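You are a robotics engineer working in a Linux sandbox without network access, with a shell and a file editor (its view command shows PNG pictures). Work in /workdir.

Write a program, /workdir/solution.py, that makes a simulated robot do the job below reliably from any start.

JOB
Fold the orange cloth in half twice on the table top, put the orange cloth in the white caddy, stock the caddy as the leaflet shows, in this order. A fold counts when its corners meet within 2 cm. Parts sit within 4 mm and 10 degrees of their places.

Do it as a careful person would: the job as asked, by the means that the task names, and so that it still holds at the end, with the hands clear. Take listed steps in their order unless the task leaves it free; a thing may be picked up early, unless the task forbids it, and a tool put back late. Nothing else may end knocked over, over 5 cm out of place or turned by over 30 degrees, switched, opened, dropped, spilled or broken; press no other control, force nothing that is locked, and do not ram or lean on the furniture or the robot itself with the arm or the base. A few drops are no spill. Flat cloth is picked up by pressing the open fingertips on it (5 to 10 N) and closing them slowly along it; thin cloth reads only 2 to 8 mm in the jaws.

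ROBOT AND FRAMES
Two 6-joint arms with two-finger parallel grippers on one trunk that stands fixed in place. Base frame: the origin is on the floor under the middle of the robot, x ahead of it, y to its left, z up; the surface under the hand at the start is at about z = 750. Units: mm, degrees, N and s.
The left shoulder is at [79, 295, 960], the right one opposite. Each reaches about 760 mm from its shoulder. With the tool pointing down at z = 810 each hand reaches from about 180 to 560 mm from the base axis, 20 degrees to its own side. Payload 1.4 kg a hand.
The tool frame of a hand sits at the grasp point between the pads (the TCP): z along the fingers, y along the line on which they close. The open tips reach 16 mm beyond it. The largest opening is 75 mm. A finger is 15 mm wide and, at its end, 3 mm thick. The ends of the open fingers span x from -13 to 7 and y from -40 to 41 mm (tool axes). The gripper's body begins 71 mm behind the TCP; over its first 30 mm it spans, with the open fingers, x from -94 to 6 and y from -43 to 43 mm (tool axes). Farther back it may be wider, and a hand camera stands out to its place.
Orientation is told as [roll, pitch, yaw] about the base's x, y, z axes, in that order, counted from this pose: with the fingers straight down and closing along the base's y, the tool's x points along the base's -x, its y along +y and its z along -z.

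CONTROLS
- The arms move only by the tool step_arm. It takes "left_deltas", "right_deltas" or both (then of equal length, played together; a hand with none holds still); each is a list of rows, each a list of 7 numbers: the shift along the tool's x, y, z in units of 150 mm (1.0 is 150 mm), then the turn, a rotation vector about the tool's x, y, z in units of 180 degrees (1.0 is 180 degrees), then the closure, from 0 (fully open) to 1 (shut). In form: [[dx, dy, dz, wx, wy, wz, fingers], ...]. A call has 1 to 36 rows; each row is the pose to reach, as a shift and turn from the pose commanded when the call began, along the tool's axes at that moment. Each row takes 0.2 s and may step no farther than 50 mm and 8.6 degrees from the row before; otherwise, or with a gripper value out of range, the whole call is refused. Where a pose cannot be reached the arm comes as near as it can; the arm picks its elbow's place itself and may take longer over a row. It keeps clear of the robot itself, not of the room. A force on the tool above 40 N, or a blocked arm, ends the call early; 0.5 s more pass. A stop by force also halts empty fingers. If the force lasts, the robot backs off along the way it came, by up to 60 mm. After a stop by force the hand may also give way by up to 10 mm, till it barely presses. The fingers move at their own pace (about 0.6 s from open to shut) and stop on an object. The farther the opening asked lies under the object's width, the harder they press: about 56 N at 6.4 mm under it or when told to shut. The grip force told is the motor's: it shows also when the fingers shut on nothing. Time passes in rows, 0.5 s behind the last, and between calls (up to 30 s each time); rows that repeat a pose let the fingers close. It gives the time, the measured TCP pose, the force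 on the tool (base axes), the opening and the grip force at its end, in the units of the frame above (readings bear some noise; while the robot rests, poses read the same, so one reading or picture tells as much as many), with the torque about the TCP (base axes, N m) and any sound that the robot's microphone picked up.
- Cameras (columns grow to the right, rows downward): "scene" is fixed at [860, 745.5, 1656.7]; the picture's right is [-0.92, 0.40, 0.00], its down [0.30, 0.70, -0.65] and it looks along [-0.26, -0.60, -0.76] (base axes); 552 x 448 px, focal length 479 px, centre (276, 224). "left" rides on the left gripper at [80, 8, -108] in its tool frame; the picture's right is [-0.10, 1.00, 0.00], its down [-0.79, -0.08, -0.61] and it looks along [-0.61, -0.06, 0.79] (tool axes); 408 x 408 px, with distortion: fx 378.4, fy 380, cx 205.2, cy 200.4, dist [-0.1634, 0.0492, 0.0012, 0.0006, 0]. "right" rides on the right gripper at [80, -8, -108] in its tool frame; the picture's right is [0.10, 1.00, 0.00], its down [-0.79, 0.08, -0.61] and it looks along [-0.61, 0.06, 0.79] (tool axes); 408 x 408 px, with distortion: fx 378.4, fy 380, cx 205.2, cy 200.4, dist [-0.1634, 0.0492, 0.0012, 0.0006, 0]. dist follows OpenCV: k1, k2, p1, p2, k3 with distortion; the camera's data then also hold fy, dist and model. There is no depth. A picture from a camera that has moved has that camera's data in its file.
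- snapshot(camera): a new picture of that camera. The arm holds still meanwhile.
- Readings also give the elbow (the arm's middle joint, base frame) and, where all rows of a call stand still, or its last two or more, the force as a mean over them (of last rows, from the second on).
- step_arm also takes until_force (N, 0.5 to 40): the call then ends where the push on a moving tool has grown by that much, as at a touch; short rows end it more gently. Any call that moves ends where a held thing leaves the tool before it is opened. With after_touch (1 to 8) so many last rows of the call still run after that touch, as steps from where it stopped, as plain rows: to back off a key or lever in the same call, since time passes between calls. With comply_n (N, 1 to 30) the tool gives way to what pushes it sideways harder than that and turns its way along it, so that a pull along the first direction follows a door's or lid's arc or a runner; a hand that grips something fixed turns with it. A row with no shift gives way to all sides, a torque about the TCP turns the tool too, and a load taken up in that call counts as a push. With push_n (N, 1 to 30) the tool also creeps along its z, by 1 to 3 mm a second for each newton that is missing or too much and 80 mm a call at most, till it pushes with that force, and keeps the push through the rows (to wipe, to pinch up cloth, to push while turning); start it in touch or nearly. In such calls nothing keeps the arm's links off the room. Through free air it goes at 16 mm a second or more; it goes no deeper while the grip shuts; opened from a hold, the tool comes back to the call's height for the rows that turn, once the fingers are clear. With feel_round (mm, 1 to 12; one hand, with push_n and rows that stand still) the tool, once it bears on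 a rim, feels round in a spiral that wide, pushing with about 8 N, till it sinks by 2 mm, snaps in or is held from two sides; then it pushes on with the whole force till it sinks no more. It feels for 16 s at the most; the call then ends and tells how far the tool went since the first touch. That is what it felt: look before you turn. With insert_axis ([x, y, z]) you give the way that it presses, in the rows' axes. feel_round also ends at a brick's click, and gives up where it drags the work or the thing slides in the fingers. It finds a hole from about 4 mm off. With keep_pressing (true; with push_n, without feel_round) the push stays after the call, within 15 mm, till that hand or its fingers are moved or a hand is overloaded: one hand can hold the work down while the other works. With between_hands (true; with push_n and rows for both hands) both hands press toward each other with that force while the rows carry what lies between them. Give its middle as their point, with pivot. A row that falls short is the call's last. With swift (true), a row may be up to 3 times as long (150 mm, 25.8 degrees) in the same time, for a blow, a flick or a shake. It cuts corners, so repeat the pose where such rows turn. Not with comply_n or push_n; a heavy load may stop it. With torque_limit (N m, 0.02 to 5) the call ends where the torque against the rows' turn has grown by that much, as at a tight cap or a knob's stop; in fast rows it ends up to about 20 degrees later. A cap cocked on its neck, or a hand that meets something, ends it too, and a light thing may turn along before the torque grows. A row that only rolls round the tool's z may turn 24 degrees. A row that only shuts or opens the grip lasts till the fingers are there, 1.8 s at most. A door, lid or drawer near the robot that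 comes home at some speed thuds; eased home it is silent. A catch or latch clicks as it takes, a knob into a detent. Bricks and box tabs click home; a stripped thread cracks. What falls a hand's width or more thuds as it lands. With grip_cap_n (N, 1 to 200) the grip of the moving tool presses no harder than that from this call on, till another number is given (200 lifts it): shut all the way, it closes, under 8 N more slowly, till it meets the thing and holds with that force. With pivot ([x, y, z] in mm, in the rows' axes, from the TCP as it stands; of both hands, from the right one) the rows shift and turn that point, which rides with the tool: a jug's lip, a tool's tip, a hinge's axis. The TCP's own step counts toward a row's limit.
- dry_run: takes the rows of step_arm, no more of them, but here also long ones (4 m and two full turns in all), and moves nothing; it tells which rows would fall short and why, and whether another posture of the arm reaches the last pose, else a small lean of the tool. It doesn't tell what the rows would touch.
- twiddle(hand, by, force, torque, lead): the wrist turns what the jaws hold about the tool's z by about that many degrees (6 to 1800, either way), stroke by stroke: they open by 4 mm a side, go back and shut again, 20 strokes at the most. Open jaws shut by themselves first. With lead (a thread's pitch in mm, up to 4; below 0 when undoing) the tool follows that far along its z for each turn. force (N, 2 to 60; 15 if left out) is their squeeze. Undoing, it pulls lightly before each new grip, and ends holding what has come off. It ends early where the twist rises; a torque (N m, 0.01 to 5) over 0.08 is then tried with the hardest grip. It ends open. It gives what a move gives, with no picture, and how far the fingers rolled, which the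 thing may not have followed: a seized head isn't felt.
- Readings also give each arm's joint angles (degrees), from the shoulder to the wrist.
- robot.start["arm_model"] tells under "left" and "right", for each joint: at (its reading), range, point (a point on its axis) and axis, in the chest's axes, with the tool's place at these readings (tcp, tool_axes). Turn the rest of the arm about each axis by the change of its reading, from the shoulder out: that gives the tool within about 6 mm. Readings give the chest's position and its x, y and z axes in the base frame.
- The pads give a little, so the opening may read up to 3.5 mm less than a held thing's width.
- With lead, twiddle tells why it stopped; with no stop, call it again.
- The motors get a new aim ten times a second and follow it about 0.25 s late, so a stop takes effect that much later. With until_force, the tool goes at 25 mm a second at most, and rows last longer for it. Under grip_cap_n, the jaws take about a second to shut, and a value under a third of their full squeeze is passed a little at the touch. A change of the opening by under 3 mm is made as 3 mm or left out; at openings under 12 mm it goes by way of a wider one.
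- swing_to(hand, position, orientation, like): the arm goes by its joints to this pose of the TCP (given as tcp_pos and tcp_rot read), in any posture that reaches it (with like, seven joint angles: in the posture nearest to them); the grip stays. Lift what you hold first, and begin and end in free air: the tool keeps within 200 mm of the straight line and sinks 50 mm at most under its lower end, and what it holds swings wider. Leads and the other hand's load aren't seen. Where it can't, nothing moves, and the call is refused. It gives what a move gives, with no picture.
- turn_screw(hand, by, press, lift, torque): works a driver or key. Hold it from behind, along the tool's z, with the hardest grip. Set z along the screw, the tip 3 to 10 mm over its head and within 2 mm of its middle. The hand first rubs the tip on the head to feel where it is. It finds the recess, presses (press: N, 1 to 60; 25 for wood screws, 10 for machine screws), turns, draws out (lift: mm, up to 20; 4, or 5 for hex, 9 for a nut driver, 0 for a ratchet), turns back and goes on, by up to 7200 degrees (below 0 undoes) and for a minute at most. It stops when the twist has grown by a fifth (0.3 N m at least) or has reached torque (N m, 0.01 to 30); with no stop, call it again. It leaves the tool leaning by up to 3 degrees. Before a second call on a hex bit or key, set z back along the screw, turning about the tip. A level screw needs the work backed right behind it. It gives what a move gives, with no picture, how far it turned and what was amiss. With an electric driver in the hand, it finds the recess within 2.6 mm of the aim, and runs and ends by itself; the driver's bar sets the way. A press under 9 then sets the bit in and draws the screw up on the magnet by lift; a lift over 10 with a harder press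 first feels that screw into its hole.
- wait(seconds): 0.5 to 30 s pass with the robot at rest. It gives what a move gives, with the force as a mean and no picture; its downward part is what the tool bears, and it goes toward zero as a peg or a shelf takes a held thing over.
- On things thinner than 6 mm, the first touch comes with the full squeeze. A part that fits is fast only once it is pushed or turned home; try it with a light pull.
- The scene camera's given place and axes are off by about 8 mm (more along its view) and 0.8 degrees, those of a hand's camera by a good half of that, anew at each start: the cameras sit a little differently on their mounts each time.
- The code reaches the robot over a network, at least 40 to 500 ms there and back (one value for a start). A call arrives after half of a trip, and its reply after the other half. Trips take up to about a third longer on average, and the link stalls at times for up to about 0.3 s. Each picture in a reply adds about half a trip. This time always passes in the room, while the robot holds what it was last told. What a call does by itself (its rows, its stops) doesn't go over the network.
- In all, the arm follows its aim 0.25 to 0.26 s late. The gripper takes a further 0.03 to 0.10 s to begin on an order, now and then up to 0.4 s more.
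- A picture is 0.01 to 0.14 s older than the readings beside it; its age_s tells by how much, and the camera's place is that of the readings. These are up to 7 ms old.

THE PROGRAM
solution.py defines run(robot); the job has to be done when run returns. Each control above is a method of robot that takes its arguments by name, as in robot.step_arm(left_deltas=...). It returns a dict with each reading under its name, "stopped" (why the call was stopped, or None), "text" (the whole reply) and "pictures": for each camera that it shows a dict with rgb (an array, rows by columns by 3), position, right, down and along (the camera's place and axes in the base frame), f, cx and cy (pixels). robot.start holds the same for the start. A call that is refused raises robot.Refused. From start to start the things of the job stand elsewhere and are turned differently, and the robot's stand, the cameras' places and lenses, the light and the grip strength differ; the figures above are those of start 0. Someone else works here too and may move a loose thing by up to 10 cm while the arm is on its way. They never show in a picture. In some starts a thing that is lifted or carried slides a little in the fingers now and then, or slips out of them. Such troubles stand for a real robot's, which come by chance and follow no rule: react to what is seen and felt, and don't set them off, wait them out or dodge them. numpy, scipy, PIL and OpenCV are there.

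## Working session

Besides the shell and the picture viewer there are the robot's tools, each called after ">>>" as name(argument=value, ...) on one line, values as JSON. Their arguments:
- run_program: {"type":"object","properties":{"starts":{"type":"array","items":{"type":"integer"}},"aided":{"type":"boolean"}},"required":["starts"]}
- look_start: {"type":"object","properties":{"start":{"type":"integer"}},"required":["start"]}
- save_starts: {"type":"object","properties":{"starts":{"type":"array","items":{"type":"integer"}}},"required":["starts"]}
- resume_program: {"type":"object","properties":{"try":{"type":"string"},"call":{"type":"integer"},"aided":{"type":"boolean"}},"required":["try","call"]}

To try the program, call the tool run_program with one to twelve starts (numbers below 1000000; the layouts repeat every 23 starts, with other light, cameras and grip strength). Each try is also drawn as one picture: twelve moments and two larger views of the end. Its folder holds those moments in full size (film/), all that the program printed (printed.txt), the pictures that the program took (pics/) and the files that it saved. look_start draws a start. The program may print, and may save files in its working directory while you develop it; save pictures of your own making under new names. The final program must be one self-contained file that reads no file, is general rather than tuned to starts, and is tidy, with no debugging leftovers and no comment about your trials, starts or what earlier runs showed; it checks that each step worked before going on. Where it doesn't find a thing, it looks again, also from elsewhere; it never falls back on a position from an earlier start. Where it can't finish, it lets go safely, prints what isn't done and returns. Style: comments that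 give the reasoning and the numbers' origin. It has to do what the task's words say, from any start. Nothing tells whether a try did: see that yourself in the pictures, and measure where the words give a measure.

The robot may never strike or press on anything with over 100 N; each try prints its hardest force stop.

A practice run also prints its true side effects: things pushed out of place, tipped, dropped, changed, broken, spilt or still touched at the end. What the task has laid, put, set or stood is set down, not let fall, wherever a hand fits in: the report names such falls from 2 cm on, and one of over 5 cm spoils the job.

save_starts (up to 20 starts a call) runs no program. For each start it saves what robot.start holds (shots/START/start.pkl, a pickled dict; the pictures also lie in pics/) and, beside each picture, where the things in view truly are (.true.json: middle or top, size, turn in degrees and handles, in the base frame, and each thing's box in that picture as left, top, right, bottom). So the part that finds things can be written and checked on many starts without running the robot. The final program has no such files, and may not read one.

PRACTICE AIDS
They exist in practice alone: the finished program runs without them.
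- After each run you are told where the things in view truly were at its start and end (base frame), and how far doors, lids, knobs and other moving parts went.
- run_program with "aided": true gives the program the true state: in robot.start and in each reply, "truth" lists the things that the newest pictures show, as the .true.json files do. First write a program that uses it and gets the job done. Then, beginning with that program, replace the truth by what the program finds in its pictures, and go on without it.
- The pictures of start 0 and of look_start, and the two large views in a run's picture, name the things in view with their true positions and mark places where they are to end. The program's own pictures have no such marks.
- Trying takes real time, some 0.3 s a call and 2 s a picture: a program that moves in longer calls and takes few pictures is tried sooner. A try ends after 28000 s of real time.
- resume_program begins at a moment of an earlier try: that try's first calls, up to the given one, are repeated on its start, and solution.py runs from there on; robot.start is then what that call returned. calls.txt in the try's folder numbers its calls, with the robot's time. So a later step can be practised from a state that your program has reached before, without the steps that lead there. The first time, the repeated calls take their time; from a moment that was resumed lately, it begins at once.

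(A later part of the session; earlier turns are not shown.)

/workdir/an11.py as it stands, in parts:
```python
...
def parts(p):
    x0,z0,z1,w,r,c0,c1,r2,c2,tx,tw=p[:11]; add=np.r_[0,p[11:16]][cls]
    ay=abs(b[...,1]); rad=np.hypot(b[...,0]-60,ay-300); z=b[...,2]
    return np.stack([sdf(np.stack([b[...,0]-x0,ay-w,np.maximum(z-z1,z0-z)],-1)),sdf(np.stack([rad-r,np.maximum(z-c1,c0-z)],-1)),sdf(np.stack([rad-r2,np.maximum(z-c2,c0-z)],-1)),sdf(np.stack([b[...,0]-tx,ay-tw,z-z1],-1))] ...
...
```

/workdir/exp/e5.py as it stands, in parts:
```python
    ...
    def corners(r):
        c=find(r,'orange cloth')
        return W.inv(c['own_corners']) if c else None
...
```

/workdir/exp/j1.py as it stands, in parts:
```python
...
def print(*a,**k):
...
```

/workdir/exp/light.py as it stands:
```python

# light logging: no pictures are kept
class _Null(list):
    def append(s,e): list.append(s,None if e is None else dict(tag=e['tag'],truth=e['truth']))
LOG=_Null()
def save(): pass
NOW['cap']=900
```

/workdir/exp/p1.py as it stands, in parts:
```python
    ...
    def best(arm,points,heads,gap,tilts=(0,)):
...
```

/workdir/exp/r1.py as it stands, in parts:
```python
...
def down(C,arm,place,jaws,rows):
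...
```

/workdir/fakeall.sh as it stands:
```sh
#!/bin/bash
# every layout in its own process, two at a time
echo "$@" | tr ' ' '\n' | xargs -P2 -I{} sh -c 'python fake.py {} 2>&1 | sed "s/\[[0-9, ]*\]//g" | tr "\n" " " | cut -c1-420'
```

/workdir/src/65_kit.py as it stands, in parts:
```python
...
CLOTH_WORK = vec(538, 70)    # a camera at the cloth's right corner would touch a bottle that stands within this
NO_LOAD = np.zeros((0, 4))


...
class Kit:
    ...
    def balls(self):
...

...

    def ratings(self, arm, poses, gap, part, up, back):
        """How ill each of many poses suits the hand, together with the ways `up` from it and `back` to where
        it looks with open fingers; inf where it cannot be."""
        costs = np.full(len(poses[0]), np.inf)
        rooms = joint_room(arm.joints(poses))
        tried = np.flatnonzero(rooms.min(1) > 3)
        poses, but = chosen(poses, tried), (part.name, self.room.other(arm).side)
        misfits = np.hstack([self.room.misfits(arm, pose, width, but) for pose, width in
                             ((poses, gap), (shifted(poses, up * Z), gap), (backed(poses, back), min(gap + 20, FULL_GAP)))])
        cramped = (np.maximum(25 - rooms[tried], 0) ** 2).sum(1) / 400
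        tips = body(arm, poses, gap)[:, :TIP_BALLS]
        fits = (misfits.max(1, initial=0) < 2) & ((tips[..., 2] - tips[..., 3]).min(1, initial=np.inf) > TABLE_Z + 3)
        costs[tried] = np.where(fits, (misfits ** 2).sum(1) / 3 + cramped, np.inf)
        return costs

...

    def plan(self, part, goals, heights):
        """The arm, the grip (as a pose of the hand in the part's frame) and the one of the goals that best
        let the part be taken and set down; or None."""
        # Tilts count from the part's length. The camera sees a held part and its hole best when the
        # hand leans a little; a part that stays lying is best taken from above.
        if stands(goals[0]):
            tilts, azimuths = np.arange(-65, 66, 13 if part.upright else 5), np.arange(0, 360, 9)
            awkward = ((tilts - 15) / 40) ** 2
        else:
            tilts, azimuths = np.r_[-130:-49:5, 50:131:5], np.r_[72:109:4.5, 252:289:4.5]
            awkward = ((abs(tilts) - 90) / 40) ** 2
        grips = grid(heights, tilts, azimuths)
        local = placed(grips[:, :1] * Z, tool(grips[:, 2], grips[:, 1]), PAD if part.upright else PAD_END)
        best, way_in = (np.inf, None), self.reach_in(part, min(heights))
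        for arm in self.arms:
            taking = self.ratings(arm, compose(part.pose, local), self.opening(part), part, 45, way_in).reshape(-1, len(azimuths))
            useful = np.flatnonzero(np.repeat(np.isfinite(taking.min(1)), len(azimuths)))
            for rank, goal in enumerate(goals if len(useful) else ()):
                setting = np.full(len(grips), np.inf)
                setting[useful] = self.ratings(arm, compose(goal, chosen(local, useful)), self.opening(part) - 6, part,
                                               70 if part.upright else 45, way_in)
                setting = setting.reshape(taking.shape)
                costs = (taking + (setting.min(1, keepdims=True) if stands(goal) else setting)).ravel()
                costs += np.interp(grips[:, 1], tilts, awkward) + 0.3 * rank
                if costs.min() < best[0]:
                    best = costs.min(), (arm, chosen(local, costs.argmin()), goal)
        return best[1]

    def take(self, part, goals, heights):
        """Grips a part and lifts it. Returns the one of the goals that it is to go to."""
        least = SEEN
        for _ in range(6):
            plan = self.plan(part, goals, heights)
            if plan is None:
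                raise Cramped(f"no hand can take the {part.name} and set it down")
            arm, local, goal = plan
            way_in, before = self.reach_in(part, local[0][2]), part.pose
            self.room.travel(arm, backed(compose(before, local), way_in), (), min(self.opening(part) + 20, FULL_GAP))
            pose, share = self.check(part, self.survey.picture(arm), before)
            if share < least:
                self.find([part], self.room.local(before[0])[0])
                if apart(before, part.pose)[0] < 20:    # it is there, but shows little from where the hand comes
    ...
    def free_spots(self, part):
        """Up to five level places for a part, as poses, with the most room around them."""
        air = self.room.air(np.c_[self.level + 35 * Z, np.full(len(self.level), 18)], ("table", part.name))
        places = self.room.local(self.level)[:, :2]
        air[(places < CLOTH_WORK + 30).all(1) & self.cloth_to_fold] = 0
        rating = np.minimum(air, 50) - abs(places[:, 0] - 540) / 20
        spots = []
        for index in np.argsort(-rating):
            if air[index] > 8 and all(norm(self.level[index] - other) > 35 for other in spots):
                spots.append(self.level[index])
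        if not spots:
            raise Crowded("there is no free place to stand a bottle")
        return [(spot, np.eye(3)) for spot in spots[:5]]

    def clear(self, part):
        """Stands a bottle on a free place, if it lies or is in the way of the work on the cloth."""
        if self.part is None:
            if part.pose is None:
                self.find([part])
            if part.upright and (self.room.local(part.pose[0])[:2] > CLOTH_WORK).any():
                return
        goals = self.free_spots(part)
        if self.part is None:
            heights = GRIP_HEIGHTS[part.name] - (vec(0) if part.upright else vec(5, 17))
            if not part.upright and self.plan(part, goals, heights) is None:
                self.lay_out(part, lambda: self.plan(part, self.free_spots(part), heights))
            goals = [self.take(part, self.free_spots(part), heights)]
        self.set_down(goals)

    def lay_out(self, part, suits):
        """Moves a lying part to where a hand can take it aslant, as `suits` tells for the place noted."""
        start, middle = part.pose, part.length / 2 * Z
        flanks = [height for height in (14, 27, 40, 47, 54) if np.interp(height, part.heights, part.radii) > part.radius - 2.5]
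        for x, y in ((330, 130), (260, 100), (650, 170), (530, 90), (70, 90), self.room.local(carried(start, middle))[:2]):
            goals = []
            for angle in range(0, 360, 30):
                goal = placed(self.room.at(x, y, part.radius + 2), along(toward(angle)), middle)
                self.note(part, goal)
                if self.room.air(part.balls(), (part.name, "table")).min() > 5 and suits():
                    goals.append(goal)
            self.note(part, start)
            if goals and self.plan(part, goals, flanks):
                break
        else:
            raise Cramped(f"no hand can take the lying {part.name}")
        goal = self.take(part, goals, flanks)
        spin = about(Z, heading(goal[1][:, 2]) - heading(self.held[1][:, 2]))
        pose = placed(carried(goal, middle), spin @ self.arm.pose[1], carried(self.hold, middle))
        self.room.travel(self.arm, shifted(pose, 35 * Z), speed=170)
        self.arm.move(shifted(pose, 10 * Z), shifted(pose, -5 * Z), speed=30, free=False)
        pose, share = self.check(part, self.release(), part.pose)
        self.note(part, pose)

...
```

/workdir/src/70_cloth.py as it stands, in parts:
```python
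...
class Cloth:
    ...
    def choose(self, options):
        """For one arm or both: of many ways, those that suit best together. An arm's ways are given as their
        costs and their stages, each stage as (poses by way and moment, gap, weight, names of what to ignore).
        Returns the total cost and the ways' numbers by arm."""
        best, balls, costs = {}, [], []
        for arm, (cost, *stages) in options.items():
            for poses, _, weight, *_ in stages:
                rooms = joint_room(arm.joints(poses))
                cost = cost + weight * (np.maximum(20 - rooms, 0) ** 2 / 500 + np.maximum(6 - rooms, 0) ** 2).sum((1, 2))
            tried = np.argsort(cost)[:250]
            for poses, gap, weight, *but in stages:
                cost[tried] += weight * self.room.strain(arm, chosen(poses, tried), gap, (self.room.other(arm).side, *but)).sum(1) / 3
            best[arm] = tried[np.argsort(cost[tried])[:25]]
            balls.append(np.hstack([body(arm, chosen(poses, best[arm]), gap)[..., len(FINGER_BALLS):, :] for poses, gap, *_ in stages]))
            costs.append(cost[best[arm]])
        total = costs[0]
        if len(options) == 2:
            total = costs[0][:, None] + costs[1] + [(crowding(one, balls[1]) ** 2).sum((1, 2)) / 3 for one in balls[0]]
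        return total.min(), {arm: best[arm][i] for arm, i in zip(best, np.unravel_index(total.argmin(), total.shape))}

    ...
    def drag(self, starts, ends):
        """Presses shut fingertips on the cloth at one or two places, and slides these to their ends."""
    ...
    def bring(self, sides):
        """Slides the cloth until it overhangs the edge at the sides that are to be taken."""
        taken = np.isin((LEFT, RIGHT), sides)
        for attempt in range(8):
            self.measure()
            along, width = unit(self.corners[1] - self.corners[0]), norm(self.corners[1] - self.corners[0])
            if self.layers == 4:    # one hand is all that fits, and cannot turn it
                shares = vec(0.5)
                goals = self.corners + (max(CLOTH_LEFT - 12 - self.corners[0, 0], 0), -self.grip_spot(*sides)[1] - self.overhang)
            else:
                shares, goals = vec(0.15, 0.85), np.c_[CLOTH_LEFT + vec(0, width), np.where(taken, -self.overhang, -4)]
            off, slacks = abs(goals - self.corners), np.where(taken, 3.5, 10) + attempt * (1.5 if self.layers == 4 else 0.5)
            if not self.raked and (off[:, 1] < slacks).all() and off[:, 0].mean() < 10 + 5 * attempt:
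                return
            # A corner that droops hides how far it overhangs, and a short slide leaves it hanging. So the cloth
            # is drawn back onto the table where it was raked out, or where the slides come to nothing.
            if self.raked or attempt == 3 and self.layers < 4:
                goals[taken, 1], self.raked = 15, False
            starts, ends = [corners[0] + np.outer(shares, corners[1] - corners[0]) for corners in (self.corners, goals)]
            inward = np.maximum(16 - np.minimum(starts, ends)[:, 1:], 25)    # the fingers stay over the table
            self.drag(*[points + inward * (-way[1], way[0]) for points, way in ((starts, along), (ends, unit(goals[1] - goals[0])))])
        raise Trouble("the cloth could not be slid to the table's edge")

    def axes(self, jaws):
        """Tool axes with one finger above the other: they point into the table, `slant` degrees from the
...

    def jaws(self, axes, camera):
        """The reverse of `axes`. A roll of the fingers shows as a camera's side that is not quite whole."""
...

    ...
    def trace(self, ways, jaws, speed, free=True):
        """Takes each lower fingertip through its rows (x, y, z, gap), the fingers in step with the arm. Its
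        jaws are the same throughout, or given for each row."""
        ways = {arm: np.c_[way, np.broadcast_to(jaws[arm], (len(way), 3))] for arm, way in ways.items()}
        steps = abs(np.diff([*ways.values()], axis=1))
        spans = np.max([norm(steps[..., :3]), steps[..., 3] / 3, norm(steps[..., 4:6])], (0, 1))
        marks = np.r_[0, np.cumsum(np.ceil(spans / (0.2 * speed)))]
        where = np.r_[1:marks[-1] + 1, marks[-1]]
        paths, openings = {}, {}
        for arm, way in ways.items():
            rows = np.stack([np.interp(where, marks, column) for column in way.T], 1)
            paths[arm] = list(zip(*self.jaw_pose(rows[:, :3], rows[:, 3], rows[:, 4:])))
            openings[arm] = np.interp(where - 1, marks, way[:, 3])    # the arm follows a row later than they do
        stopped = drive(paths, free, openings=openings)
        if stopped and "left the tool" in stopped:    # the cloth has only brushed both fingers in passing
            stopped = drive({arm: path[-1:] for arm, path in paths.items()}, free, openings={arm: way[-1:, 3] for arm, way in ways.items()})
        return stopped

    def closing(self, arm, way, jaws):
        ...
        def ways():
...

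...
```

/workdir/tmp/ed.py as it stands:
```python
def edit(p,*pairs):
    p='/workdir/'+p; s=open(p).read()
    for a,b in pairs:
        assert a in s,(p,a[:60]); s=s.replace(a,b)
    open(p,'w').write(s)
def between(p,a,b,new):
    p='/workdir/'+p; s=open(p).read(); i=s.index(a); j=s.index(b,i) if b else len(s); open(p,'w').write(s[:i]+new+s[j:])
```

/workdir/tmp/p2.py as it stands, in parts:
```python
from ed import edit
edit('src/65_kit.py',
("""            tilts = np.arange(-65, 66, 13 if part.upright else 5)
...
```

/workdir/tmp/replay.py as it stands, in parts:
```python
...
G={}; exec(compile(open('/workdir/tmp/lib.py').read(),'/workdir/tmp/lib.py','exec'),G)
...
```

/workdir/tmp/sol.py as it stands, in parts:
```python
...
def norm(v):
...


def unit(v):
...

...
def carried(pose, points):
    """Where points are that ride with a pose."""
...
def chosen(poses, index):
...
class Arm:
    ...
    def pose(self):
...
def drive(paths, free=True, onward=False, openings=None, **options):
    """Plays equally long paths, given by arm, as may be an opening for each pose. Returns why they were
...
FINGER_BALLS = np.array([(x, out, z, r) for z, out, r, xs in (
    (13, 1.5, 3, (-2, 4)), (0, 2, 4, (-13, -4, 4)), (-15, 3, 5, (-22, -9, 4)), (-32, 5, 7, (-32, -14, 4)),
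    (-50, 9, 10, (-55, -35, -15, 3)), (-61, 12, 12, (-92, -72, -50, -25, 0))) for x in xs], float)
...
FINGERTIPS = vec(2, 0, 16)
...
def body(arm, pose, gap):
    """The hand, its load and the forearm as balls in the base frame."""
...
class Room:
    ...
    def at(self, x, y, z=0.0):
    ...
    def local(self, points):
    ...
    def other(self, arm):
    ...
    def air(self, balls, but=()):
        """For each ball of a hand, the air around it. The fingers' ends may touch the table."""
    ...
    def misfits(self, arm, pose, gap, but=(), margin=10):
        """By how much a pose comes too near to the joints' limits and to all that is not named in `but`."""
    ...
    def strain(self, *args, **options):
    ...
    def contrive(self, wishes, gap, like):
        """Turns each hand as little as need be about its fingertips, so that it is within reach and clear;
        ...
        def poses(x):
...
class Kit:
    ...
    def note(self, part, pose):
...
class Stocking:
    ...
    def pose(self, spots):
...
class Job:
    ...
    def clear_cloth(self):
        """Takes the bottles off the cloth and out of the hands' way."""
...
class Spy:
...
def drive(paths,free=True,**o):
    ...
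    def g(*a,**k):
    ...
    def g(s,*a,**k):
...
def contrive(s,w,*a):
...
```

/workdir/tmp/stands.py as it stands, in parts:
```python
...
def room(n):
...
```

```bash
cd /workdir; sed -n 330,630p src/70_cloth.py
```

```text
        def ways():
            return {arm: self.scoop_way(side, one[0]) for arm, (side, one) in takes.items()}

        self.approach({arm: self.jaw_pose(way[0, :3], way[0, 3], jaws[arm]) for arm, way in ways().items()},
                      {arm: way[0, 3] for arm, way in ways().items()})
        for arm, (side, _) in takes.items():
            view, measured, wanted = self.survey.picture(arm), self.corners.copy(), (self.grip_spot(side)[0], -self.overhang)
            self.survey.see_edge(view, 8, 1)
            seen = self.near_corners(self.rim(view))
            for one in seen if self.layers == 4 else {side} & set(seen):
                self.corner(one)[:] = seen[one]
            if side not in seen or (abs(self.grip_spot(side) - wanted) > (15, 8)).any():
                self.corners = measured
                if wary and side in seen or self.has_moved(arm):
                    return False
        stopped = (self.trace({arm: way[:3] for arm, way in ways().items()}, jaws, 80)
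                   or self.trace({arm: way[2:-1] for arm, way in ways().items()}, jaws, 35))
        if not stopped:
            self.trace({arm: self.closing(arm, way, jaws[arm]) for arm, way in ways().items()}, jaws, 30, free=False)
            grip({arm: [0, 0] for arm in takes}, grip_cap_n=200)
        gaps = vec(*[arm.gap for arm in takes])
        thin = not stopped and gaps.min() < GAPS[self.layers][0] - 0.25 * self.thin_grips
        thick = not stopped and gaps.max() > GAPS[self.layers][1] + 0.4 * self.thick_grips
        self.thin_grips, self.thick_grips = self.thin_grips + thin, self.thick_grips + thick
        self.raked = thick and self.layers < 4
        if not (stopped or thin or thick):
            for arm, (side, _) in takes.items():
                self.hooks[arm] = vec(self.corner(side)[0], self.grip_spot(side)[1]) - self.tip(arm)[:2]
                arm.load = vec((*FINGERTIPS, 3))
            return True
        self.trace({arm: np.vstack([np.r_[self.tip(arm), arm.gap], way[-1:0:-1]]) for arm, way in ways().items()}, jaws, 50)
        return False

    def lead(self, wishes, speed):
        """Takes the holding hands' fingertips through (point, axes) by arm, leaning them where they must."""
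        like, ways = {arm: arm.pose for arm in self.hooks}, {arm: [] for arm in self.hooks}
        last = {arm: (fingertips(arm), arm.pose[1]) for arm in self.hooks}
        for wish in wishes:
            wish = {arm: (self.room.at(*point), axes) for arm, (point, axes) in wish.items()}
            steps = int(max(apart(last[arm], wish[arm])[0] for arm in wish) / 45) + 1
            for step in range(1, steps + 1):
                like = self.room.contrive({arm: blend(last[arm], wish[arm], step / steps) for arm in wish}, 4, like)
                for arm, pose in like.items():
                    ways[arm].append(pose)
            last = wish
        return glide(ways, speed)

    def carry(self, wishes, speed):
        stopped = self.lead(wishes, speed) and self.lead(wishes[-1:], speed / 2)
        if stopped or min(arm.gap for arm in self.hooks) < 1:
            raise Trouble(f"the cloth could not be carried: {stopped or 'it slipped out'}")

    def after_trouble(self):
        """Lays down near the edge what the hands still hold."""
        arms = list(self.hooks)
        if arms:
            self.lead([{arm: ((max(self.tip(arm)[0], CLOTH_LEFT), 0, self.top + 12), arm.pose[1]) for arm in arms}], 60)
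            grip({arm: [40] * 2 for arm in arms})
            self.unhook()
            glide({arm: [backed(arm.pose, 45), shifted(backed(arm.pose, 45), 30 * Z)] for arm in arms}, 60)

    def unhook(self):
        for arm in self.hooks:
            arm.load = NO_LOAD
        self.hooks = {}

    def rim_below(self, arm, camera):
        """The outline of what lies under a hand that holds the cloth, which hides all beyond its lower finger."""
        view = self.survey.picture(arm)
        self.survey.see_edge(view, 8, 1)
        a, b = view.project(carried(arm.pose, vec((0, 16 * camera, 200), (0, 16 * camera, -20))))
        beside = (np.dstack(np.meshgrid(*map(np.arange, view.size))) - a) @ vec(b[1] - a[1], a[0] - b[0]) * camera > 0
        view.clear = view.clear * beside
        return self.rim(view)

    def let_go(self, cameras, rows, steepest, shares):
        """Draws the lower fingers out from under the laid edge, by rows (x, y, z, gap) that count from where they
        are; wide open, the upper ones stay off it. Each row has its share of a turn to the `steepest` slant."""
        rows = vec((0, 0, 0, 0), *rows)
        ways = {arm: np.r_[self.tip(arm), arm.gap] + rows for arm in self.hooks}
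        like, jaws = {arm: arm.pose for arm in ways}, {arm: [self.jaws(arm.pose[1], cameras[arm])] for arm in ways}
        self.unhook()
        for row, share in enumerate(shares, 1):
            poses = {arm: self.jaw_pose(way[row, :3], way[row, 3], jaws[arm][0] - share * max(jaws[arm][0][0] - steepest, 0) * X)
                     for arm, way in ways.items()}
            like = self.room.contrive({arm: (carried(pose, FINGERTIPS), pose[1]) for arm, pose in poses.items()}, rows[row, 3], like)
            for arm, pose in like.items():
                jaws[arm].append(self.jaws(pose[1], cameras[arm]))
        self.trace(ways, jaws, 45, free=False)

    def above(self, takes, corners, middle, inward, up, slant=None):
        """A wish for `carry`: the held corners that far toward the middle, inward and up from the lying ones.
        `takes` gives by arm the side of its lying corner and its jaws."""
        return {arm: (np.r_[corners[side] + (-side * (abs(self.hooks[arm][0]) + middle), inward - self.hooks[arm][1]), self.top + up],
                      self.axes((slant or jaws[0], *jaws[1:]))) for arm, (side, jaws) in takes.items()}

    def seek(self, takes, expected, looks):
        """The lying corners by side, as far as they are seen from the `looks` above their expected places."""
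        seen, inferred = {}, {}
        for number, look in enumerate(looks):
            self.carry([self.above(takes, expected | inferred | seen, *look)], 70)
            rims = {side: self.rim_below(arm, jaws[2]) for arm, (side, jaws) in takes.items()}
            for side, rim in rims.items():
                corner = cloth_corner(rim, side)
                if corner is not None and norm(corner - expected[side]) < 55:
                    seen[side] = corner
            if len(seen) == 1 < len(takes):    # the other one lies along the edge, which may bow by a centimetre
                (side, corner), = seen.items()
                corner = along_rim([*map(np.vstack, zip(*rims.values()))], corner, -side * (CLOTH - 5), CLOTH)
                inferred = inferred if corner is None else {-side: corner}
            if len(seen) == len(takes) or inferred and number > 0:
                break
        return inferred | seen

    def lay(self, takes, corners, way):
        """Brings the held corners down on the lying ones and lets go."""
        self.carry([self.above(takes, corners, *row) for row in way], 45)
        self.carry([self.above(takes, corners, *way[-1])], 45)    # the soft arm may have stayed short
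        # The cloth would ride along on a flat finger, so that is tipped up at once.
        rows = (0, -4, 2, 20), (0, -16, 3, 48), (0, -38, 5, 48), (0, -52, 50, 48)
        self.let_go({arm: jaws[2] for arm, (_, jaws) in takes.items()}, rows, 32, (0.7, 1, 1, 1))
        self.layers, self.thin_grips, self.thick_grips = 2 * self.layers, 0, 0
        for side, place in corners.items():
            self.corner(side)[:] = place

    def first_fold(self):
        """The far corners are out of the hands' reach. So the cloth is lifted by its near ones and trailed
        onto the table, its far corners ending at the edge; then the held ones are brought back onto them."""
        # Rows (y, z, slant). Hung clear of the table, the cloth comes up over the edge taut and straight.
        way = vec((-12, 45, 27), (-45, 235, 27), (-45, 110, 27), (30, 100, 27), (100, 100, 27), (178, 110, 27),
                  (135, 85, 27), (70, 68, 20), (22, 15, 27))
        # The right end is laid nearer to the robot, where a hand has more freedom; but a part may be in its way.
        self.layers = 2
        self.turned_side = LEFT if 1.5 * self.plan_turn(LEFT)[0] + 3 < self.plan_turn(RIGHT)[0] else RIGHT
        self.layers, self.inset = 1, INSET
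        for attempt in range(5):
            self.bring((LEFT, RIGHT))
            options, choices = {}, {}
            for side, arm in self.hands.items():
                jaws, costs, scoop = self.scooping(side)
                points = np.c_[np.full(len(way), self.grip_spot(side)[0]), way[:, :2]]
                choices[arm], options[arm] = jaws, (costs, *scoop, self.carrying(points[2:], way[2:, 2], jaws))
            numbers = self.choose(options)[1]
            if self.scoop({arm: (side, choices[arm][numbers[arm]]) for side, arm in self.hands.items()}, attempt == 0):
                break
        else:
            raise Trouble("the cloth's corners could not be taken")
        takes = {arm: (side, np.r_[27, choices[arm][numbers[arm], 1:]]) for side, arm in self.hands.items()}
        xs = {side: self.tip(arm)[0] - side for side, arm in self.hands.items()}
        higher, expected = dict.fromkeys(xs, 0), {side: vec(self.corner(side)[0], 0) for side in xs}

        def trail(rows, speed):
            self.carry([{arm: ((xs[side], y, z + higher[side] * (y > 150)), self.axes(jaws))
                         for arm, (side, jaws) in takes.items()} for y, z, _ in rows], speed)

        trail(way[:1], 60)
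        trail(way[1:3], 110)
        trail(way[3:7], 85)
        for again in (True, True, False):
            seen = self.seek(takes, expected, [(0, 72, 66, 9), (0, 48, 62, 9), (0, 18, 50, 9)])
            # A corner that still overhangs droops, and looks nearer to the edge than it is: it is drawn farther in.
            ys = {side: seen[side][1] if side in seen else -20 for side in xs}
            if min(ys.values()) > -8 or not again:
                break
            higher = {side: higher[side] + np.clip(1.2 * (10 - ys[side]), 0, 35) for side in xs}
            trail(way[[6, 5, 6]], 85)
        # Turning an end over will shift its two layers by 12 mm inward and 8 mm along, and lifting the stack lets
        # its inner layers slip in by 8 mm; part of that is laid in the other way.
        # Let go, the corners come to lie 30 mm from the fingertips' place, square to the crease, 2 mm to the
        # right and 3 mm inward, the right one 6 mm. A far corner that has been trailed over 24 mm inward shows
        # that the fingers hold more cloth than was meant, which will stick out when it is laid.
        lying = expected | seen
        surplus = {side: 0 if any(higher.values()) else 0.7 * max(corner[1] - 24, 0) for side, corner in lying.items()}
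        shift = 3 * self.turned_side - 2 - 30 * unit(lying[RIGHT] - lying[LEFT])[1]
        aims = {side: corner + (shift, (7 if side == self.turned_side else -7) - 3 * (side == RIGHT) + surplus[side])
                for side, corner in lying.items()}
        # The crease rolls on as far as it is ever pulled, and not back: the first row is just taut.
        self.lay(takes, aims, [(0, 42, 62, 9), (0, 15, 22), (0, 8, 6)])
        if not self.corners_meet(29):    # the second fold shifts the layers, and can make up for a near miss
            self.layers = 1    # hung by the corners that stick out, it will be flat again
            raise Trouble("the first fold's corners do not meet")

    def corners_meet(self, excess=20):
        """Layers that are 2 cm apart make the outline about as much larger than the folded cloth. It is seen a
        few mm too large in any case, and too small where a hand hides it."""
        self.measure(140)
        sides = np.sort(cv2.minAreaRect(self.outline.astype(np.float32))[1])
        return (sides < (CLOTH / 2 + excess, CLOTH * 2 / self.layers + excess + 12 * (self.layers == 2))).all()

    def turning(self, side, jaws, slants):
        """The fingertips' points, and the axes for these jaws and laying slants, that turn this side's end over.
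        The hand turns with the cloth and only bends it; a twist would swing the lying half round."""
        shares = np.arange(1, 7) / 8
        start, end = np.r_[self.grip_spot(side) + (0, OVERHANG), 8], np.r_[self.grip_spot(-side) + (0, OVERHANG), 40]
        # The fingers go round the crease, a little within the length of the end that they hold.
        points = start + np.outer(0.5 - 0.5 * np.cos(np.pi * shares), end - start) + np.outer(np.sin(np.pi * shares), (97 - self.inset) * Z)
        points[:, 1] += (0, 0, 5, 15, 25, 35)
        rolled = self.room.frame[1] @ about(Y, -side * 180 * shares) @ self.room.frame[1].T
        bent = jaws[..., None, :] + (180 - slants - jaws[..., 0])[..., None, None] * shares[:, None] * X
        return points, rolled @ self.axes(bent)

    def laying_height(self, jaws):
        """Of the fingertips over the lying cloth: 8 mm, or what a leaning finger needs to keep its heel (the
        outermost of FINGER_BALLS) off the table."""
        up = self.axes(jaws)[..., 2, :]
        heel = up @ (vec(-92, 0, -61) - FINGERTIPS) - 14 * abs(up[..., 1]) - 12
        return np.maximum(8, 5 - heel - self.top)

    def rolling(self, side):
        """Plans to turn the end at this side over onto the other. Returns the cost, the arm, the jaws that take
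        the end and those that lay it. The steeper these are, the less flat the end comes to lie."""
        jaws, costs, scoop = self.scooping(side, (-side,))    # the camera passes under the hand
        number, slants = grid(range(len(jaws)), range(30, 71, 5)).astype(int).T
        skew = heading(self.corners[1] - self.corners[0])
        laying = np.c_[slants, np.clip(-jaws[number, 1] - 2 * skew, -42, 42), -jaws[number, 2]]
        heights = self.laying_height(laying)
        costs = costs[number] + ((70 - slants) / 7) ** 2 + (heights / 12) ** 2
        points = np.r_[self.grip_spot(-side), self.top] + vec((0, 16, 0), (0, -28, 0), (0, 52, 40)) + heights[:, None, None] * Z
        points[:, 0, 1] += laying_aim(slants)
        over, axes = self.turning(side, jaws[number], slants)
        stages = (*[(chosen(poses, number), *rest) for poses, *rest in scoop],
                  (placed(self.room.at(*over.T), axes), 8, 0.3, "beam"),    # a slight lean lifts the camera over that
                  self.carrying(points, np.minimum(slants[:, None], (90, 32, 25)), laying))
        cost, numbers = min((self.choose({arm: (costs, *stages)}) for arm in self.kit.arms), key=lambda pair: pair[0])
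        (arm, best), = numbers.items()
        return cost, arm, jaws[number[best]], laying[best]

    def plan_turn(self, side):
        """Where the robot's body or a part is in the hand's way, the end is taken farther from its corner."""
        plans = {}
        for inset in (INSET, INSET + 9, INSET + 18):
            self.inset = inset
            plans[inset] = self.rolling(side)
        self.inset = min(plans, key=lambda inset: plans[inset][0] * (1 + (inset - INSET) / 40) + (inset - INSET) / 2)
        return plans[self.inset]

    def second_fold(self):
        """One hand takes an end by its two corners and turns it over onto the other end."""
        side = self.turned_side
        for attempt in range(5):
            self.bring((side,))
            _, arm, jaws, laying = self.plan_turn(side)
            if self.scoop({arm: (side, jaws)}, attempt == 0):
                break
        else:
            raise Trouble("the folded cloth's end could not be taken")
        self.hooks[arm][1] = -OVERHANG    # two layers shift in the closing jaws by more than their measure varies
        self.carry([{arm: wish} for wish in zip(*self.turning(side, jaws, laying[0]))], 75)
        # The end's far corner hangs down and sticks where it first touches. So the end is carried 45 mm too far
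        # inward, and trailed back into place.
        takes, expected = {arm: (-side, laying)}, {-side: self.corner(-side) - (8 * side, 0)}
        seen = self.seek(takes, expected, [(10, 32, 50, 25), (10, 38, 55, 10), (25, 28, 55, 15)])
        # Let go from higher up, the end falls back toward the edge. Held farther from its corner, it lands farther in.
        up = self.laying_height(laying)
        last = vec(-1, laying_aim(laying[0]) + 1.1 * (up - 8) - 0.3 * (self.inset - INSET), up)
        self.lay(takes, expected | seen, [(last[0] + 3, max(13, last[1] + 12), up + 19, (laying[0] + 25) / 2), last])
        self.corner(side)[:] = self.corner(-side) + (side * CLOTH / 2, 0)
        self.open_side = -side

    def put_in(self):
        """Takes the folded cloth by its near edge and lays it in the caddy's tray."""
        side, self.inset = self.open_side, 45    # four layers hang straight only if held near the middle
        # It is laid in the tray's middle if a hand reaches that. Rows (y, z, slant) from there: once the hanging
        # edge touches, the hand moves back well ahead of it, or the lower half would fold under. A flat hand
        # bends the layers least, and so shifts them least. It comes down as far as the tray's wall lets it, since
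        # the lowest layer sags to both sides of the finger and would keep that ridge.
        places = self.room.local(carried(self.survey.caddy, grid(vec(0, 20, 40) + 16 * side, [-43], [TRAY_FLOOR])))
        way = np.c_[np.zeros(6), vec((83, 134, 50), (80, 100, 55), (45, 84, 60), (15, 55, 62), (2, 25, 62), (0, 13, 57))]
        for attempt in range(5):
            self.bring((side,))
            jaws, costs, scoop = self.scooping(side)
            number, place = grid(range(len(jaws)), range(len(places))).astype(int).T
            stages = (*[(chosen(poses, number), *rest) for poses, *rest in scoop],
                      self.carrying(places[place, None] + way[1::4, :3], way[1::4, 3], jaws[number]))
            (arm, best), = min((self.choose({arm: (costs[number] + 0.3 * place, *stages)}) for arm in self.kit.arms),
                               key=lambda pair: pair[0])[1].items()
            jaws, place = jaws[number[best]], places[place[best]]
            if self.scoop({arm: (side, jaws)}, attempt == 0):
                break
        else:
            raise Trouble("the folded cloth could not be taken")
        x = self.tip(arm)[0]
        self.carry([{arm: (point, self.axes(jaws))} for point in ((x, 2, 45), (x, 10, 135))], 70)
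        for rows, speed in ((way[:1], 110), (way[1:], 55)):
            self.carry([{arm: (place + row[:3], self.axes((row[3], *jaws[1:])))} for row in rows], speed)
        # Drawn straight back, the finger would take the lowest layer along. On a slant toward the corners, it smooths it.
        rows = (2 * side, -1, 0, 22), (14 * side, -12, 1, 40), (24 * side, -28, 8, 48), (24 * side, -45, 55, 48)
        self.let_go({arm: jaws[2]}, rows, 45, (0.1, 0.35, 0.6, 1))

    def is_in(self):
        """Whether the cloth's outline lies within the tray. From now on the hands keep clear of it there."""
        view = self.survey.look(self.hands[LEFT], self.survey.caddy_corners(), 320)
        self.survey.see_caddy(view, 30)
        rim = self.room.at(*self.rim(view)[0].T, TRAY_RIM)
        self.room.things["cloth"] = np.c_[rim, np.full(len(rim), 6)][::12]
        x, y, _ = ((rim - self.survey.caddy[0]) @ self.survey.caddy[1]).T
        inside = (abs(x) < CADDY_HALF + 8) & (y > TRAY_BACK - 8) & (y < BLOCK_FRONT + 12)
        return inside.sum() > max(100, 0.9 * len(rim))
```

```bash
cd /workdir; sed -n '/@@ found/,/## choose/p' runs/069_start2711/log.txt | cut -c1-200 | head -70; cat runs/069_start2711/printed.txt | tail -5 | cut -c1-300; grep -n "Trouble" runs/077_start27*/printed.txt | cut -c1-160
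```

```text
  61.5 c25 @@ found
  61.5 c25 ## plan refill bottle ('left', 55, array([-0., -7., 57.]), array([639.8,  40.3,   0. ])) 0.5s
  61.5 c25 ## plan refill bottle ('left', 55, array([-0., -7., 57.]), array([639.8,  40.3,   0. ])) 0.5s
  61.5 c25 route (17, np.float64(0.0)) 0.00s
  70.0 c26   go l 23 [370.8 110.   65.6] e [-1.2  0.7 -0.2] [ 0.3  0.  -0.1] F [-0.8 -0.5  0.7] gap 74.9  
  70.0 c27 PIC 9 left clear
  70.0 c27 ## check refill bottle 0.66 [450.2 119.8  18. ] [-0.2  4.1  0. ] 0.0 0.1s
  72.4 c28   go l 4 [394.  111.8  27.1] e [-1.5  0.4 -0.2] [0.1 0.3 0.1] F [0.  0.6 0.5] gap 54.1  
  74.1 c29   go l 4 [404.5 114.1  13.5] e [-0.5  0.1  0.9] [0.1 0.  0.1] F [0.7 0.8 0.9] gap 54.1  
  76.3 c30   grip [('l', 0, 34.6)] {'grip_cap_n': 45} 
  78.3 c31   go l 6 [405.4 113.7  56.6] e [-0.6 -0.4 -2. ] [-0.1  0.4 -0.2] F [-0.7  1.1 -2.4] gap 34.6  
  78.3 c31 route (28, np.float64(0.0)) 0.05s
  86.1 c32   go l 33 [640.6  36.8  78.4] e [-4.6  3.2 -6.7] [ 1.3  1.1 -0.1] F [0.2 0.1 0.9] gap 34.6  
  87.5 c33   go l 2 [638.   37.7  64.2] e [-3.8  5.8 -5.9] [ 1.3  1.1 -0. ] F [-0.5 -1.3 -0.5] gap 34.6  
  87.5 c34 PIC 10 left clear
  87.5 c34 ## in_hand True [39.  -0.4 42.5] -127.0 [639.2  38.9  19.9] 0.1s
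  90.6 c35   go l 8 [648.2  47.4  50.5] e [ 6.1 -7.1 11.4] [-2.  -2.3 -0.2] F [-0.4  1.7  5.1] gap 34.6  
  91.9 c36   go l 2 [648.5  47.5  50.8] e [ 0.1 -0.3  0.3] [-0.1 -0.1 -0.1] F [-0.5  0.1  4.1] gap 34.6  
  93.6 c37   grip [('l', np.float64(48.0), 48.3)]  
  95.5 c38   go l 5 [623.3  38.7  72. ] e [ 0.6 -2.2  2.2] [-0.6 -0.6 -0.4] F [ 1.2 -1.8 -0.9] gap 48.3  
  97.2 c39   go l 4 [600.9  31.   87.8] e [ 0.3 -1.9  2.1] [-0.3 -0.2  0.1] F [ 0.9 -1.8 -0.3] gap 68.5  
  97.2 c40 PIC 11 left set_down
  97.2 c40 ## check refill bottle 0.71 [650.4  51.4   0. ] [ 2.7 -1.1  0. ] 0.0 0.1s
  97.2 c40 ## plan water bottle ('left', 13, array([-3.,  0., 56.]), array([520.2, 110. ,   6. ])) 0.6s
  97.2 c40 route (16, np.float64(0.0)) 0.02s
 102.6 c41   go l 16 [503.2  39.1 104. ] e [ 0.2 -0.7  0.7] [-0.1 -0.2 -0. ] F [0.4 0.2 0.1] gap 74.2  
 102.6 c42 PIC 12 left clear
 102.6 c42 ## check water bottle 0.65 [499.5  58.4   0. ] [3.6 3.  0. ] 0.0 0.1s
 105.0 c43   go l 4 [503.2  56.7  59. ] e [ 3.4 -3.5  1.2] [-0.6 -0.8 -0.2] F [ 0.  -1.2  0.7] gap 54.4  
 106.7 c44   go l 4 [502.5  59.5  40.5] e [ 2.2 -2.8  0.2] [-0.7 -0.8 -0.2] F [-0.9 -0.8  1.2] gap 54.4  
 108.0 c45   go l 2 [497.8  54.8  39.2] e [-2.1  1.6 -1. ] [ 0.2  0.6 -0.2] F [-2.2  1.5  0.8] gap 54.4  
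 110.2 c46   grip [('l', 0, 34.6)] {'grip_cap_n': 45} 
 112.3 c47   go l 6 [495.4  52.8  82. ] e [-1.2  1.3 -2.3] [ 0.5  0.6 -0. ] F [-0.6  0.2 -1.5] gap 34.6  
 112.3 c47 route (4, np.float64(0.0)) 0.00s
 114.0 c48   go l 4 [519.3 103.8  84.8] e [-2.   0.8 -0.4] [ 0.1  0.3 -0.3] F [-1.8  1.4 -1. ] gap 34.6  
 115.3 c49   go l 2 [519.5 104.5  69.2] e [-1.3  0.7 -1. ] [0.  0.3 0.1] F [-0.3  0.4 -1.1] gap 34.6  
 115.3 c50 PIC 13 left clear
 115.3 c50 ## in_hand True [ 7.3 -0.7 54.9] -166.2 [521.4 109.3  29.7] 0.1s
 118.5 c51   go l 8 [521.7 106.4  40. ] e [ 0.6 -1.9  1.9] [-0.1 -0.1  0.1] F [ 1.2 -0.2  3.1] gap 34.6  
 119.7 c52   go l 2 [521.2 106.6  39.8] e [ 0.1  0.4 -0.2] [ 0.1 -0.   0.1] F [-1.1 -0.6  3.6] gap 34.6  
 121.4 c53   grip [('l', np.float64(48.0), 47.7)]  
 123.4 c54   go l 5 [520.7  97.5  71.3] e [-0.6  0.7 -2.4] [0.3 0.5 0.2] F [-0.1  0.3 -0.6] gap 47.7  
 125.1 c55   go l 4 [522.2  89.9 103.1] e [-0.9 -0.6 -0.4] [ 0.1  0.3 -0.1] F [ 0.  -0.5 -2.1] gap 67.8  
 125.1 c56 PIC 14 left set_down
 125.1 c56 ## check water bottle 0.65 [522.  106.7   6. ] [-4.1 -0.3  0. ] 6.0 0.1s
 125.1 c56 @@ clear
 125.1 c56 ## choose 65.5 0.4s
found 62| clear 125| s 2.9 2.9 F1 1 [5, 11] 236| s 4.5 F2 1 [5, 5, 10, 14, 12, 10] 319| s 8.3 in 1 [9, 4, 14, 13, 12, 16] 378| Not done: spray in its hole, refill bottle in its hole, water bottle in its hole, funnel in its hole, brush in its hole
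runs/077_start2718/printed.txt:1:found 44| clear 78| s 2.4 2.8 F1 1  182| s 75.0 s 4.2 F2 1  271| s 8.8 in 1  320| drawn 353| [Trouble: no hand can take the spr
runs/077_start2724/printed.txt:1:found 40| clear 67| s 56.8 57.2 s 2.2 2.6 F1 1  243| s 6.6 F2 1  320| s 8.8 in 1  365| [Trouble: the spray does not stand] draw
```

```bash
cd /workdir/tmp; cat > e90.py <<'EOF'
import os
from ed import edit
os.chdir('/workdir')
edit('src/65_kit.py',
('''NO_LOAD = np.zeros((0, 4))
''','''SPARE = 6    # mm more room at a free place: the arms disagree on where things stand, and a flat hand skids as it sets down
NO_LOAD = np.zeros((0, 4))
'''),
('def ratings(self, arm, poses, gap, part, up, back):','def ratings(self, arm, poses, gap, part, up, back, spare=0):'),
('''        misfits = np.hstack([self.room.misfits(arm, pose, width, but) for pose, width in
''','''        misfits = np.hstack([self.room.misfits(arm, pose, width, but, 10 + spare) for pose, width in
'''),
('def plan(self, part, goals, heights):','def plan(self, part, goals, heights, spare=0):'),
('''70 if part.upright else 45, way_in)
''','''70 if part.upright else 45, way_in, spare)
'''),
('def take(self, part, goals, heights):','def take(self, part, goals, heights, spare=0):'),
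('''            plan = self.plan(part, goals, heights)
            if plan is None:''','''            plan = self.plan(part, goals, heights, spare) or self.plan(part, goals, heights)
            if plan is None:'''),
('''            if not part.upright and self.plan(part, goals, heights) is None:
                self.lay_out(part, lambda: self.plan(part, self.free_spots(part), heights))
            goals = [self.take(part, self.free_spots(part), heights)]
''','''            for spare in (SPARE, 0):
                if not part.upright and self.plan(part, goals, heights, spare) is None:
                    with suppress(Cramped):
                        self.lay_out(part, lambda: self.plan(part, self.free_spots(part), heights, spare))
                    goals = self.free_spots(part)
            goals = [self.take(part, goals, heights, SPARE)]
'''))
edit('src/70_cloth.py',
('''                cost[tried] += weight * self.room.strain(arm, chosen(poses, tried), gap, (self.room.other(arm).side, *but)).sum(1) / 3
''','''                strains = self.room.strain(arm, chosen(poses, tried), gap, (self.room.other(arm).side, *but))
                cost[tried] += weight * strains.sum(1) / 3
'''),
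('''            balls.append(np.hstack([body(arm, chosen(poses, best[arm]), gap)[..., len(FINGER_BALLS):, :] for poses, gap, *_ in stages]))
''','''            balls.append(np.hstack([body(arm, chosen(poses, best[arm]), gap)[..., len(FINGER_BALLS):, :]
                                    for poses, gap, *_ in stages]))
'''),
('''            self.drag(*[points + inward * (-way[1], way[0]) for points, way in ((starts, along), (ends, unit(goals[1] - goals[0])))])
''','''            self.drag(*[points + inward * (-way[1], way[0])
                        for points, way in ((starts, along), (ends, unit(goals[1] - goals[0])))])
'''),
('''            stopped = drive({arm: path[-1:] for arm, path in paths.items()}, free, openings={arm: way[-1:, 3] for arm, way in ways.items()})
''','''            stopped = drive({arm: path[-1:] for arm, path in paths.items()}, free,
                            openings={arm: way[-1:, 3] for arm, way in ways.items()})
'''),
('''            like = self.room.contrive({arm: (carried(pose, FINGERTIPS), pose[1]) for arm, pose in poses.items()}, rows[row, 3], like)
''','''            wishes = {arm: (carried(pose, FINGERTIPS), pose[1]) for arm, pose in poses.items()}
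            like = self.room.contrive(wishes, rows[row, 3], like)
'''),
('''        return {arm: (np.r_[corners[side] + (-side * (abs(self.hooks[arm][0]) + middle), inward - self.hooks[arm][1]), self.top + up],
                      self.axes((slant or jaws[0], *jaws[1:]))) for arm, (side, jaws) in takes.items()}
''','''        return {arm: (np.r_[corners[side] + (-side * (abs(self.hooks[arm][0]) + middle), inward - self.hooks[arm][1]),
                            self.top + up], self.axes((slant or jaws[0], *jaws[1:]))) for arm, (side, jaws) in takes.items()}
'''),
('''        points = start + np.outer(0.5 - 0.5 * np.cos(np.pi * shares), end - start) + np.outer(np.sin(np.pi * shares), (97 - self.inset) * Z)
''','''        points = start + np.outer(0.5 - 0.5 * np.cos(np.pi * shares), end - start)
        points[:, 2] += (97 - self.inset) * np.sin(np.pi * shares)
'''))
EOF
python e90.py; cd ..; grep -n "def plan\|def take\|\.plan\b\|\.take\b" exp/j1.py exp/fakes.py | head; cat mk.sh; ./mk.sh >/dev/null
cat > tmp/rp2.py <<'EOF'
import time
def fake_take(part,goals,heights,spare=0):
    pl=kit.plan(part,goals,heights,spare); print('TAKE',part.name,spare,pl and (pl[0].side,room.local(pl[2][0]).round(),pl[2][1][:,2].round(1)),round(time.process_time()-t0,1)); raise SystemExit
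kit.take=fake_take
t0=time.process_time(); job.clear_cloth(); print('nothing to clear')
EOF
for r in 077_start2718 069_start2711; do timeout 200 python tmp/replay.py $r tmp/rp2.py | tail -1; done
```

```text
#!/bin/bash
# mk.sh [exp/file.py] : tmp/sol.py = all modules + debug helpers (+ experiment); tmp/lib.py = modules alone
cat src/*.py > tmp/lib.py
cat src/*.py exp/dbg.py exp/hooks.py $@ exp/tail.py > tmp/sol.py
TAKE refill bottle 6 None 14.7
TAKE refill bottle 6 ('left', array([640.,  40.,   0.]), array([0., 0., 1.])) 1.1
```

```bash
cd /workdir; cat > tmp/rp3.py <<'EOF'
part=kit.parts[1]; start=part.pose; Z=G['Z']; middle=part.length/2*Z
heights=G['GRIP_HEIGHTS'][part.name]-np.array([5,17])
flanks = [h for h in (14, 27, 40, 47, 54) if np.interp(h, part.heights, part.radii) > part.radius - 2.5]
print([room.local(g[0]).round().tolist() for g in kit.free_spots(part)], 'turrets',[room.local(t).round() for t in G['TURRET'].values()])
for x,y in ((330, 130), (260, 100), (650, 170), (530, 90), (70, 90),(400,80),(640,80)):
    out=[]
    for angle in range(0,360,30):
        goal=G['placed'](room.at(x,y,part.radius+2),G['along'](G['toward'](angle)),middle); kit.note(part,goal)
        ok=room.air(part.balls(),(part.name,'table')).min()>5
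        a=[ok and kit.plan(part,kit.free_spots(part),heights,s) for s in (0,3,6)]
        kit.note(part,start)
        if a[0]: out.append((angle,[p and p[0].side[0]+str(room.local(p[2][0])[:2].round().astype(int)) for p in a],bool(kit.plan(part,[goal],flanks))))
    print(x,y,out)
for spot in ((600,50),(580,40),(540,40),(560,60),(660,50),(450,200),(440,240),(100,250),(90,60),(620,80),(640,110)):
    print(spot,[bool(kit.plan(part,[(room.at(*spot),np.eye(3))],heights,s)) for s in (0,3,6)])
EOF
timeout 200 python tmp/replay.py 077_start2718 tmp/rp3.py | tail -19
```

```text
[[660.0, 200.0, 0.0], [640.0, 230.0, 0.0], [640.0, 170.0, 0.0], [610.0, 100.0, 0.0], [620.0, 140.0, 0.0]] turrets [array([ 347., -358.,  210.]), array([780.,  57., 210.])]
330 130 [(60, ['l[610 100]', 'l[610 100]', None], True), (150, ['r[620 140]', None, None], True), (180, ['r[620 140]', None, None], True), (210, ['r[620 140]', None, None], True)]
260 100 [(60, ['l[610 100]', None, None], True), (90, ['l[610 100]', 'l[610 100]', None], True), (150, ['r[660 200]', None, None], True), (180, ['r[620 140]', None, None], True), (210, ['l[610 100]', 'l[610 100]', None], True), (240, ['l[610 100]', None, None], True), (270, ['r[620 140]', None, None], True)]
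650 170 []
530 90 []
70 90 []
400 80 [(30, ['l[610 100]', None, None], True), (60, ['l[610 100]', 'l[610 100]', None], True), (120, ['r[640 230]', 'r[640 230]', None], True)]
640 80 []
(600, 50) [False, False, False]
(580, 40) [False, False, False]
(540, 40) [True, True, True]
(560, 60) [True, True, True]
(660, 50) [False, False, False]
(450, 200) [True, True, False]
(440, 240) [True, True, False]
(100, 250) [True, True, True]
(90, 60) [True, True, True]
(620, 80) [False, False, False]
(640, 110) [False, False, False]
```

```bash
cd /workdir/tmp; cat > e91.py <<'EOF'
import os
from ed import edit
os.chdir('/workdir')
edit('src/65_kit.py',
('''SPARE = 6    # mm more room at a free place: the arms disagree on where things stand, and a flat hand skids as it sets down
''','''# More room is wanted at a free place, if it can be had: the two arms disagree by some mm on where
# things stand, and a flat hand skids as it sets a bottle down.
SPARES = (6, 3, 0)
'''),
('def take(self, part, goals, heights, spare=0):','def take(self, part, goals, heights, spares=(0,)):'),
('''            plan = self.plan(part, goals, heights, spare) or self.plan(part, goals, heights)
''','''            plan = next(filter(None, (self.plan(part, goals, heights, spare) for spare in spares)), None)
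'''),
('''            for spare in (SPARE, 0):
''','''            for spare in SPARES:
'''),
('''            goals = [self.take(part, goals, heights, SPARE)]
''','''            goals = [self.take(part, goals, heights, SPARES)]
'''),
('"""Up to five level places for a part, as poses, with the most room around them."""','"""Up to eight level places for a part, as poses, with the most room around them."""'),
('all(norm(self.level[index] - other) > 35 for other in spots)','all(norm(self.level[index] - other) > 28 for other in spots)'),
('for spot in spots[:5]]','for spot in spots[:8]]'),
('''        for x, y in ((330, 130), (260, 100), (650, 170), (530, 90), (70, 90), self.room.local(carried(start, middle))[:2]):
''','''        here = self.room.local(carried(start, middle))[:2]
        for x, y in ((330, 130), (260, 100), (650, 170), (530, 90), (70, 90), here):
'''))
EOF
python e91.py; cd ..; ./mk.sh >/dev/null
cat > tmp/rp2.py <<'EOF'
import time
def fake_take(part,goals,heights,spares=(0,)):
    pls=[kit.plan(part,goals,heights,spare) for spare in spares]; print('TAKE',part.name,spares,[pl and (pl[0].side,room.local(pl[2][0]).round(),pl[2][1][:,2].round(1)) for pl in pls],round(time.process_time()-t0,1),[room.local(g[0])[:2].round().tolist() for g in kit.free_spots(part)]); raise SystemExit
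kit.take=fake_take
t0=time.process_time(); job.clear_cloth(); print('nothing to clear')
EOF
for r in 077_start2718 068_start2672 ; do timeout 200 python tmp/replay.py $r tmp/rp2.py | tail -1 & done; wait; for r in  077_start2724 077_start2730; do timeout 200 python tmp/replay.py $r tmp/rp2.py | tail -1 & done; wait
```

```text
TAKE refill bottle (0,) [('left', array([373., 141.,  20.]), array([0.5, 0.9, 0. ]))] 27.8 [[660.0, 200.0], [650.0, 170.0], [640.0, 230.0], [630.0, 200.0], [610.0, 100.0], [620.0, 140.0], [550.0, 100.0]]
TAKE refill bottle (6, 3, 0) [('left', array([490., 119.,   6.]), array([0., 0., 1.])), ('left', array([490., 119.,   6.]), array([0., 0., 1.])), ('left', array([490., 119.,   6.]), array([0., 0., 1.]))] 3.4 [[490.0, 119.0], [530.0, 130.0], [620.0, 110.0], [650.0, 120.0], [670.0, 140.0], [620.0, 80.0], [500.0, 150.0], [550.0, 110.0]]
TAKE refill bottle (0,) [('right', array([373., 142.,  20.]), array([0.5, 0.9, 0. ]))] 7.9 [[660.0, 210.0], [540.0, 100.0], [510.0, 120.0], [640.0, 180.0], [630.0, 210.0], [620.0, 140.0], [540.0, 130.0], [610.0, 110.0]]
Traceback (most recent call last):
  File "/workdir/tmp/replay.py", line 34, in <module>
    r=R(); job=G['Job'](r); job.survey.begin(); job.kit.begin(); kit=job.kit; room=job.room
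                                                ~~~~~~~~~~~~~^^
  File "/workdir/tmp/lib.py", line 1529, in begin
    self.find(self.parts)
    ~~~~~~~~~^^^^^^^^^^^^
  File "/workdir/tmp/lib.py", line 1519, in find
    raise Trouble("not found: " + ", ".join(part.name for part in parts if part.pose is None))
Trouble: not found: spray
```

```bash
cd /workdir; ./mk.sh exp/j1.py exp/light.py; grep -n "plan\b\|'take'\|\"take\"" exp/j1.py exp/hooks.py exp/fakes.py | head -8; ./fakeall.sh 0 13 7 4; echo; ./mk.sh; cp tmp/lib.py solution.py; python -m pyflakes solution.py 2>/dev/null; awk 'length>132' solution.py | wc -l; head -40 solution.py
```

```text
exp/hooks.py:10:hook(Kit,'plan',lambda s,r,p,*a:(p.name,r and (r[0].side,tl(r[1]),r[1][0].round(),loc(r[2][0]))))
found 13| clear 38| s 2.7 2.7 s 5.4 s 10.8 in 0  265| drawn 289| spr 317| ref 364| wat 419| fun 455| bru 500| back [-0.  0.  0.]  523| The job is done. 0 time 526 cpu 15.1 
found 14| clear 42| s 2.7 2.7 s 5.4 s 10.8 in 0  280| drawn 304| spr 330| ref 357| wat 386| fun 412| bru 441| back [-0.  0.  0.]  465| The job is done. 13 time 471 cpu 15.3 
found 12| clear 35| s 2.7 2.7 s 5.4 s 10.8 in 0  255| drawn 338| spr 388| ref 414| wat 442| fun 488| bru 517| back [ 0. -0.  0.]  540| The job is done. 7 time 547 cpu 25.1 
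found 13| clear 68| s 2.7 2.7 s 5.4 s 10.8 in 0  282| drawn 305| spr 351| ref 401| wat 455| fun 504| bru 531| back [ 0. -0.  0.]  561| The job is done. 4 time 564 cpu 32.3 

0
import copy
from contextlib import suppress

import cv2
import numpy as np
from scipy.optimize import least_squares
from scipy.spatial.transform import Rotation

# ------------------------------------------------------------------ geometry

TABLE_Z = 750.0
X, Y, Z = np.eye(3)
FINGERS_DOWN = np.diag([-1.0, 1.0, -1.0])    # the tool's axes at roll = pitch = yaw = 0


def vec(*values):
    return np.array(values, float)


def norm(v):
    return np.linalg.norm(v, axis=-1)


def unit(v):
    return v / (norm(v)[..., None] + 1e-12)


def at_height(p, z):
    return vec(p[0], p[1], z)


def heading(v):
    return np.degrees(np.arctan2(v[..., 1], v[..., 0]))


def toward(deg):
    return about(Z, deg)[..., 0]


def wrap(deg, period=360.0):
```

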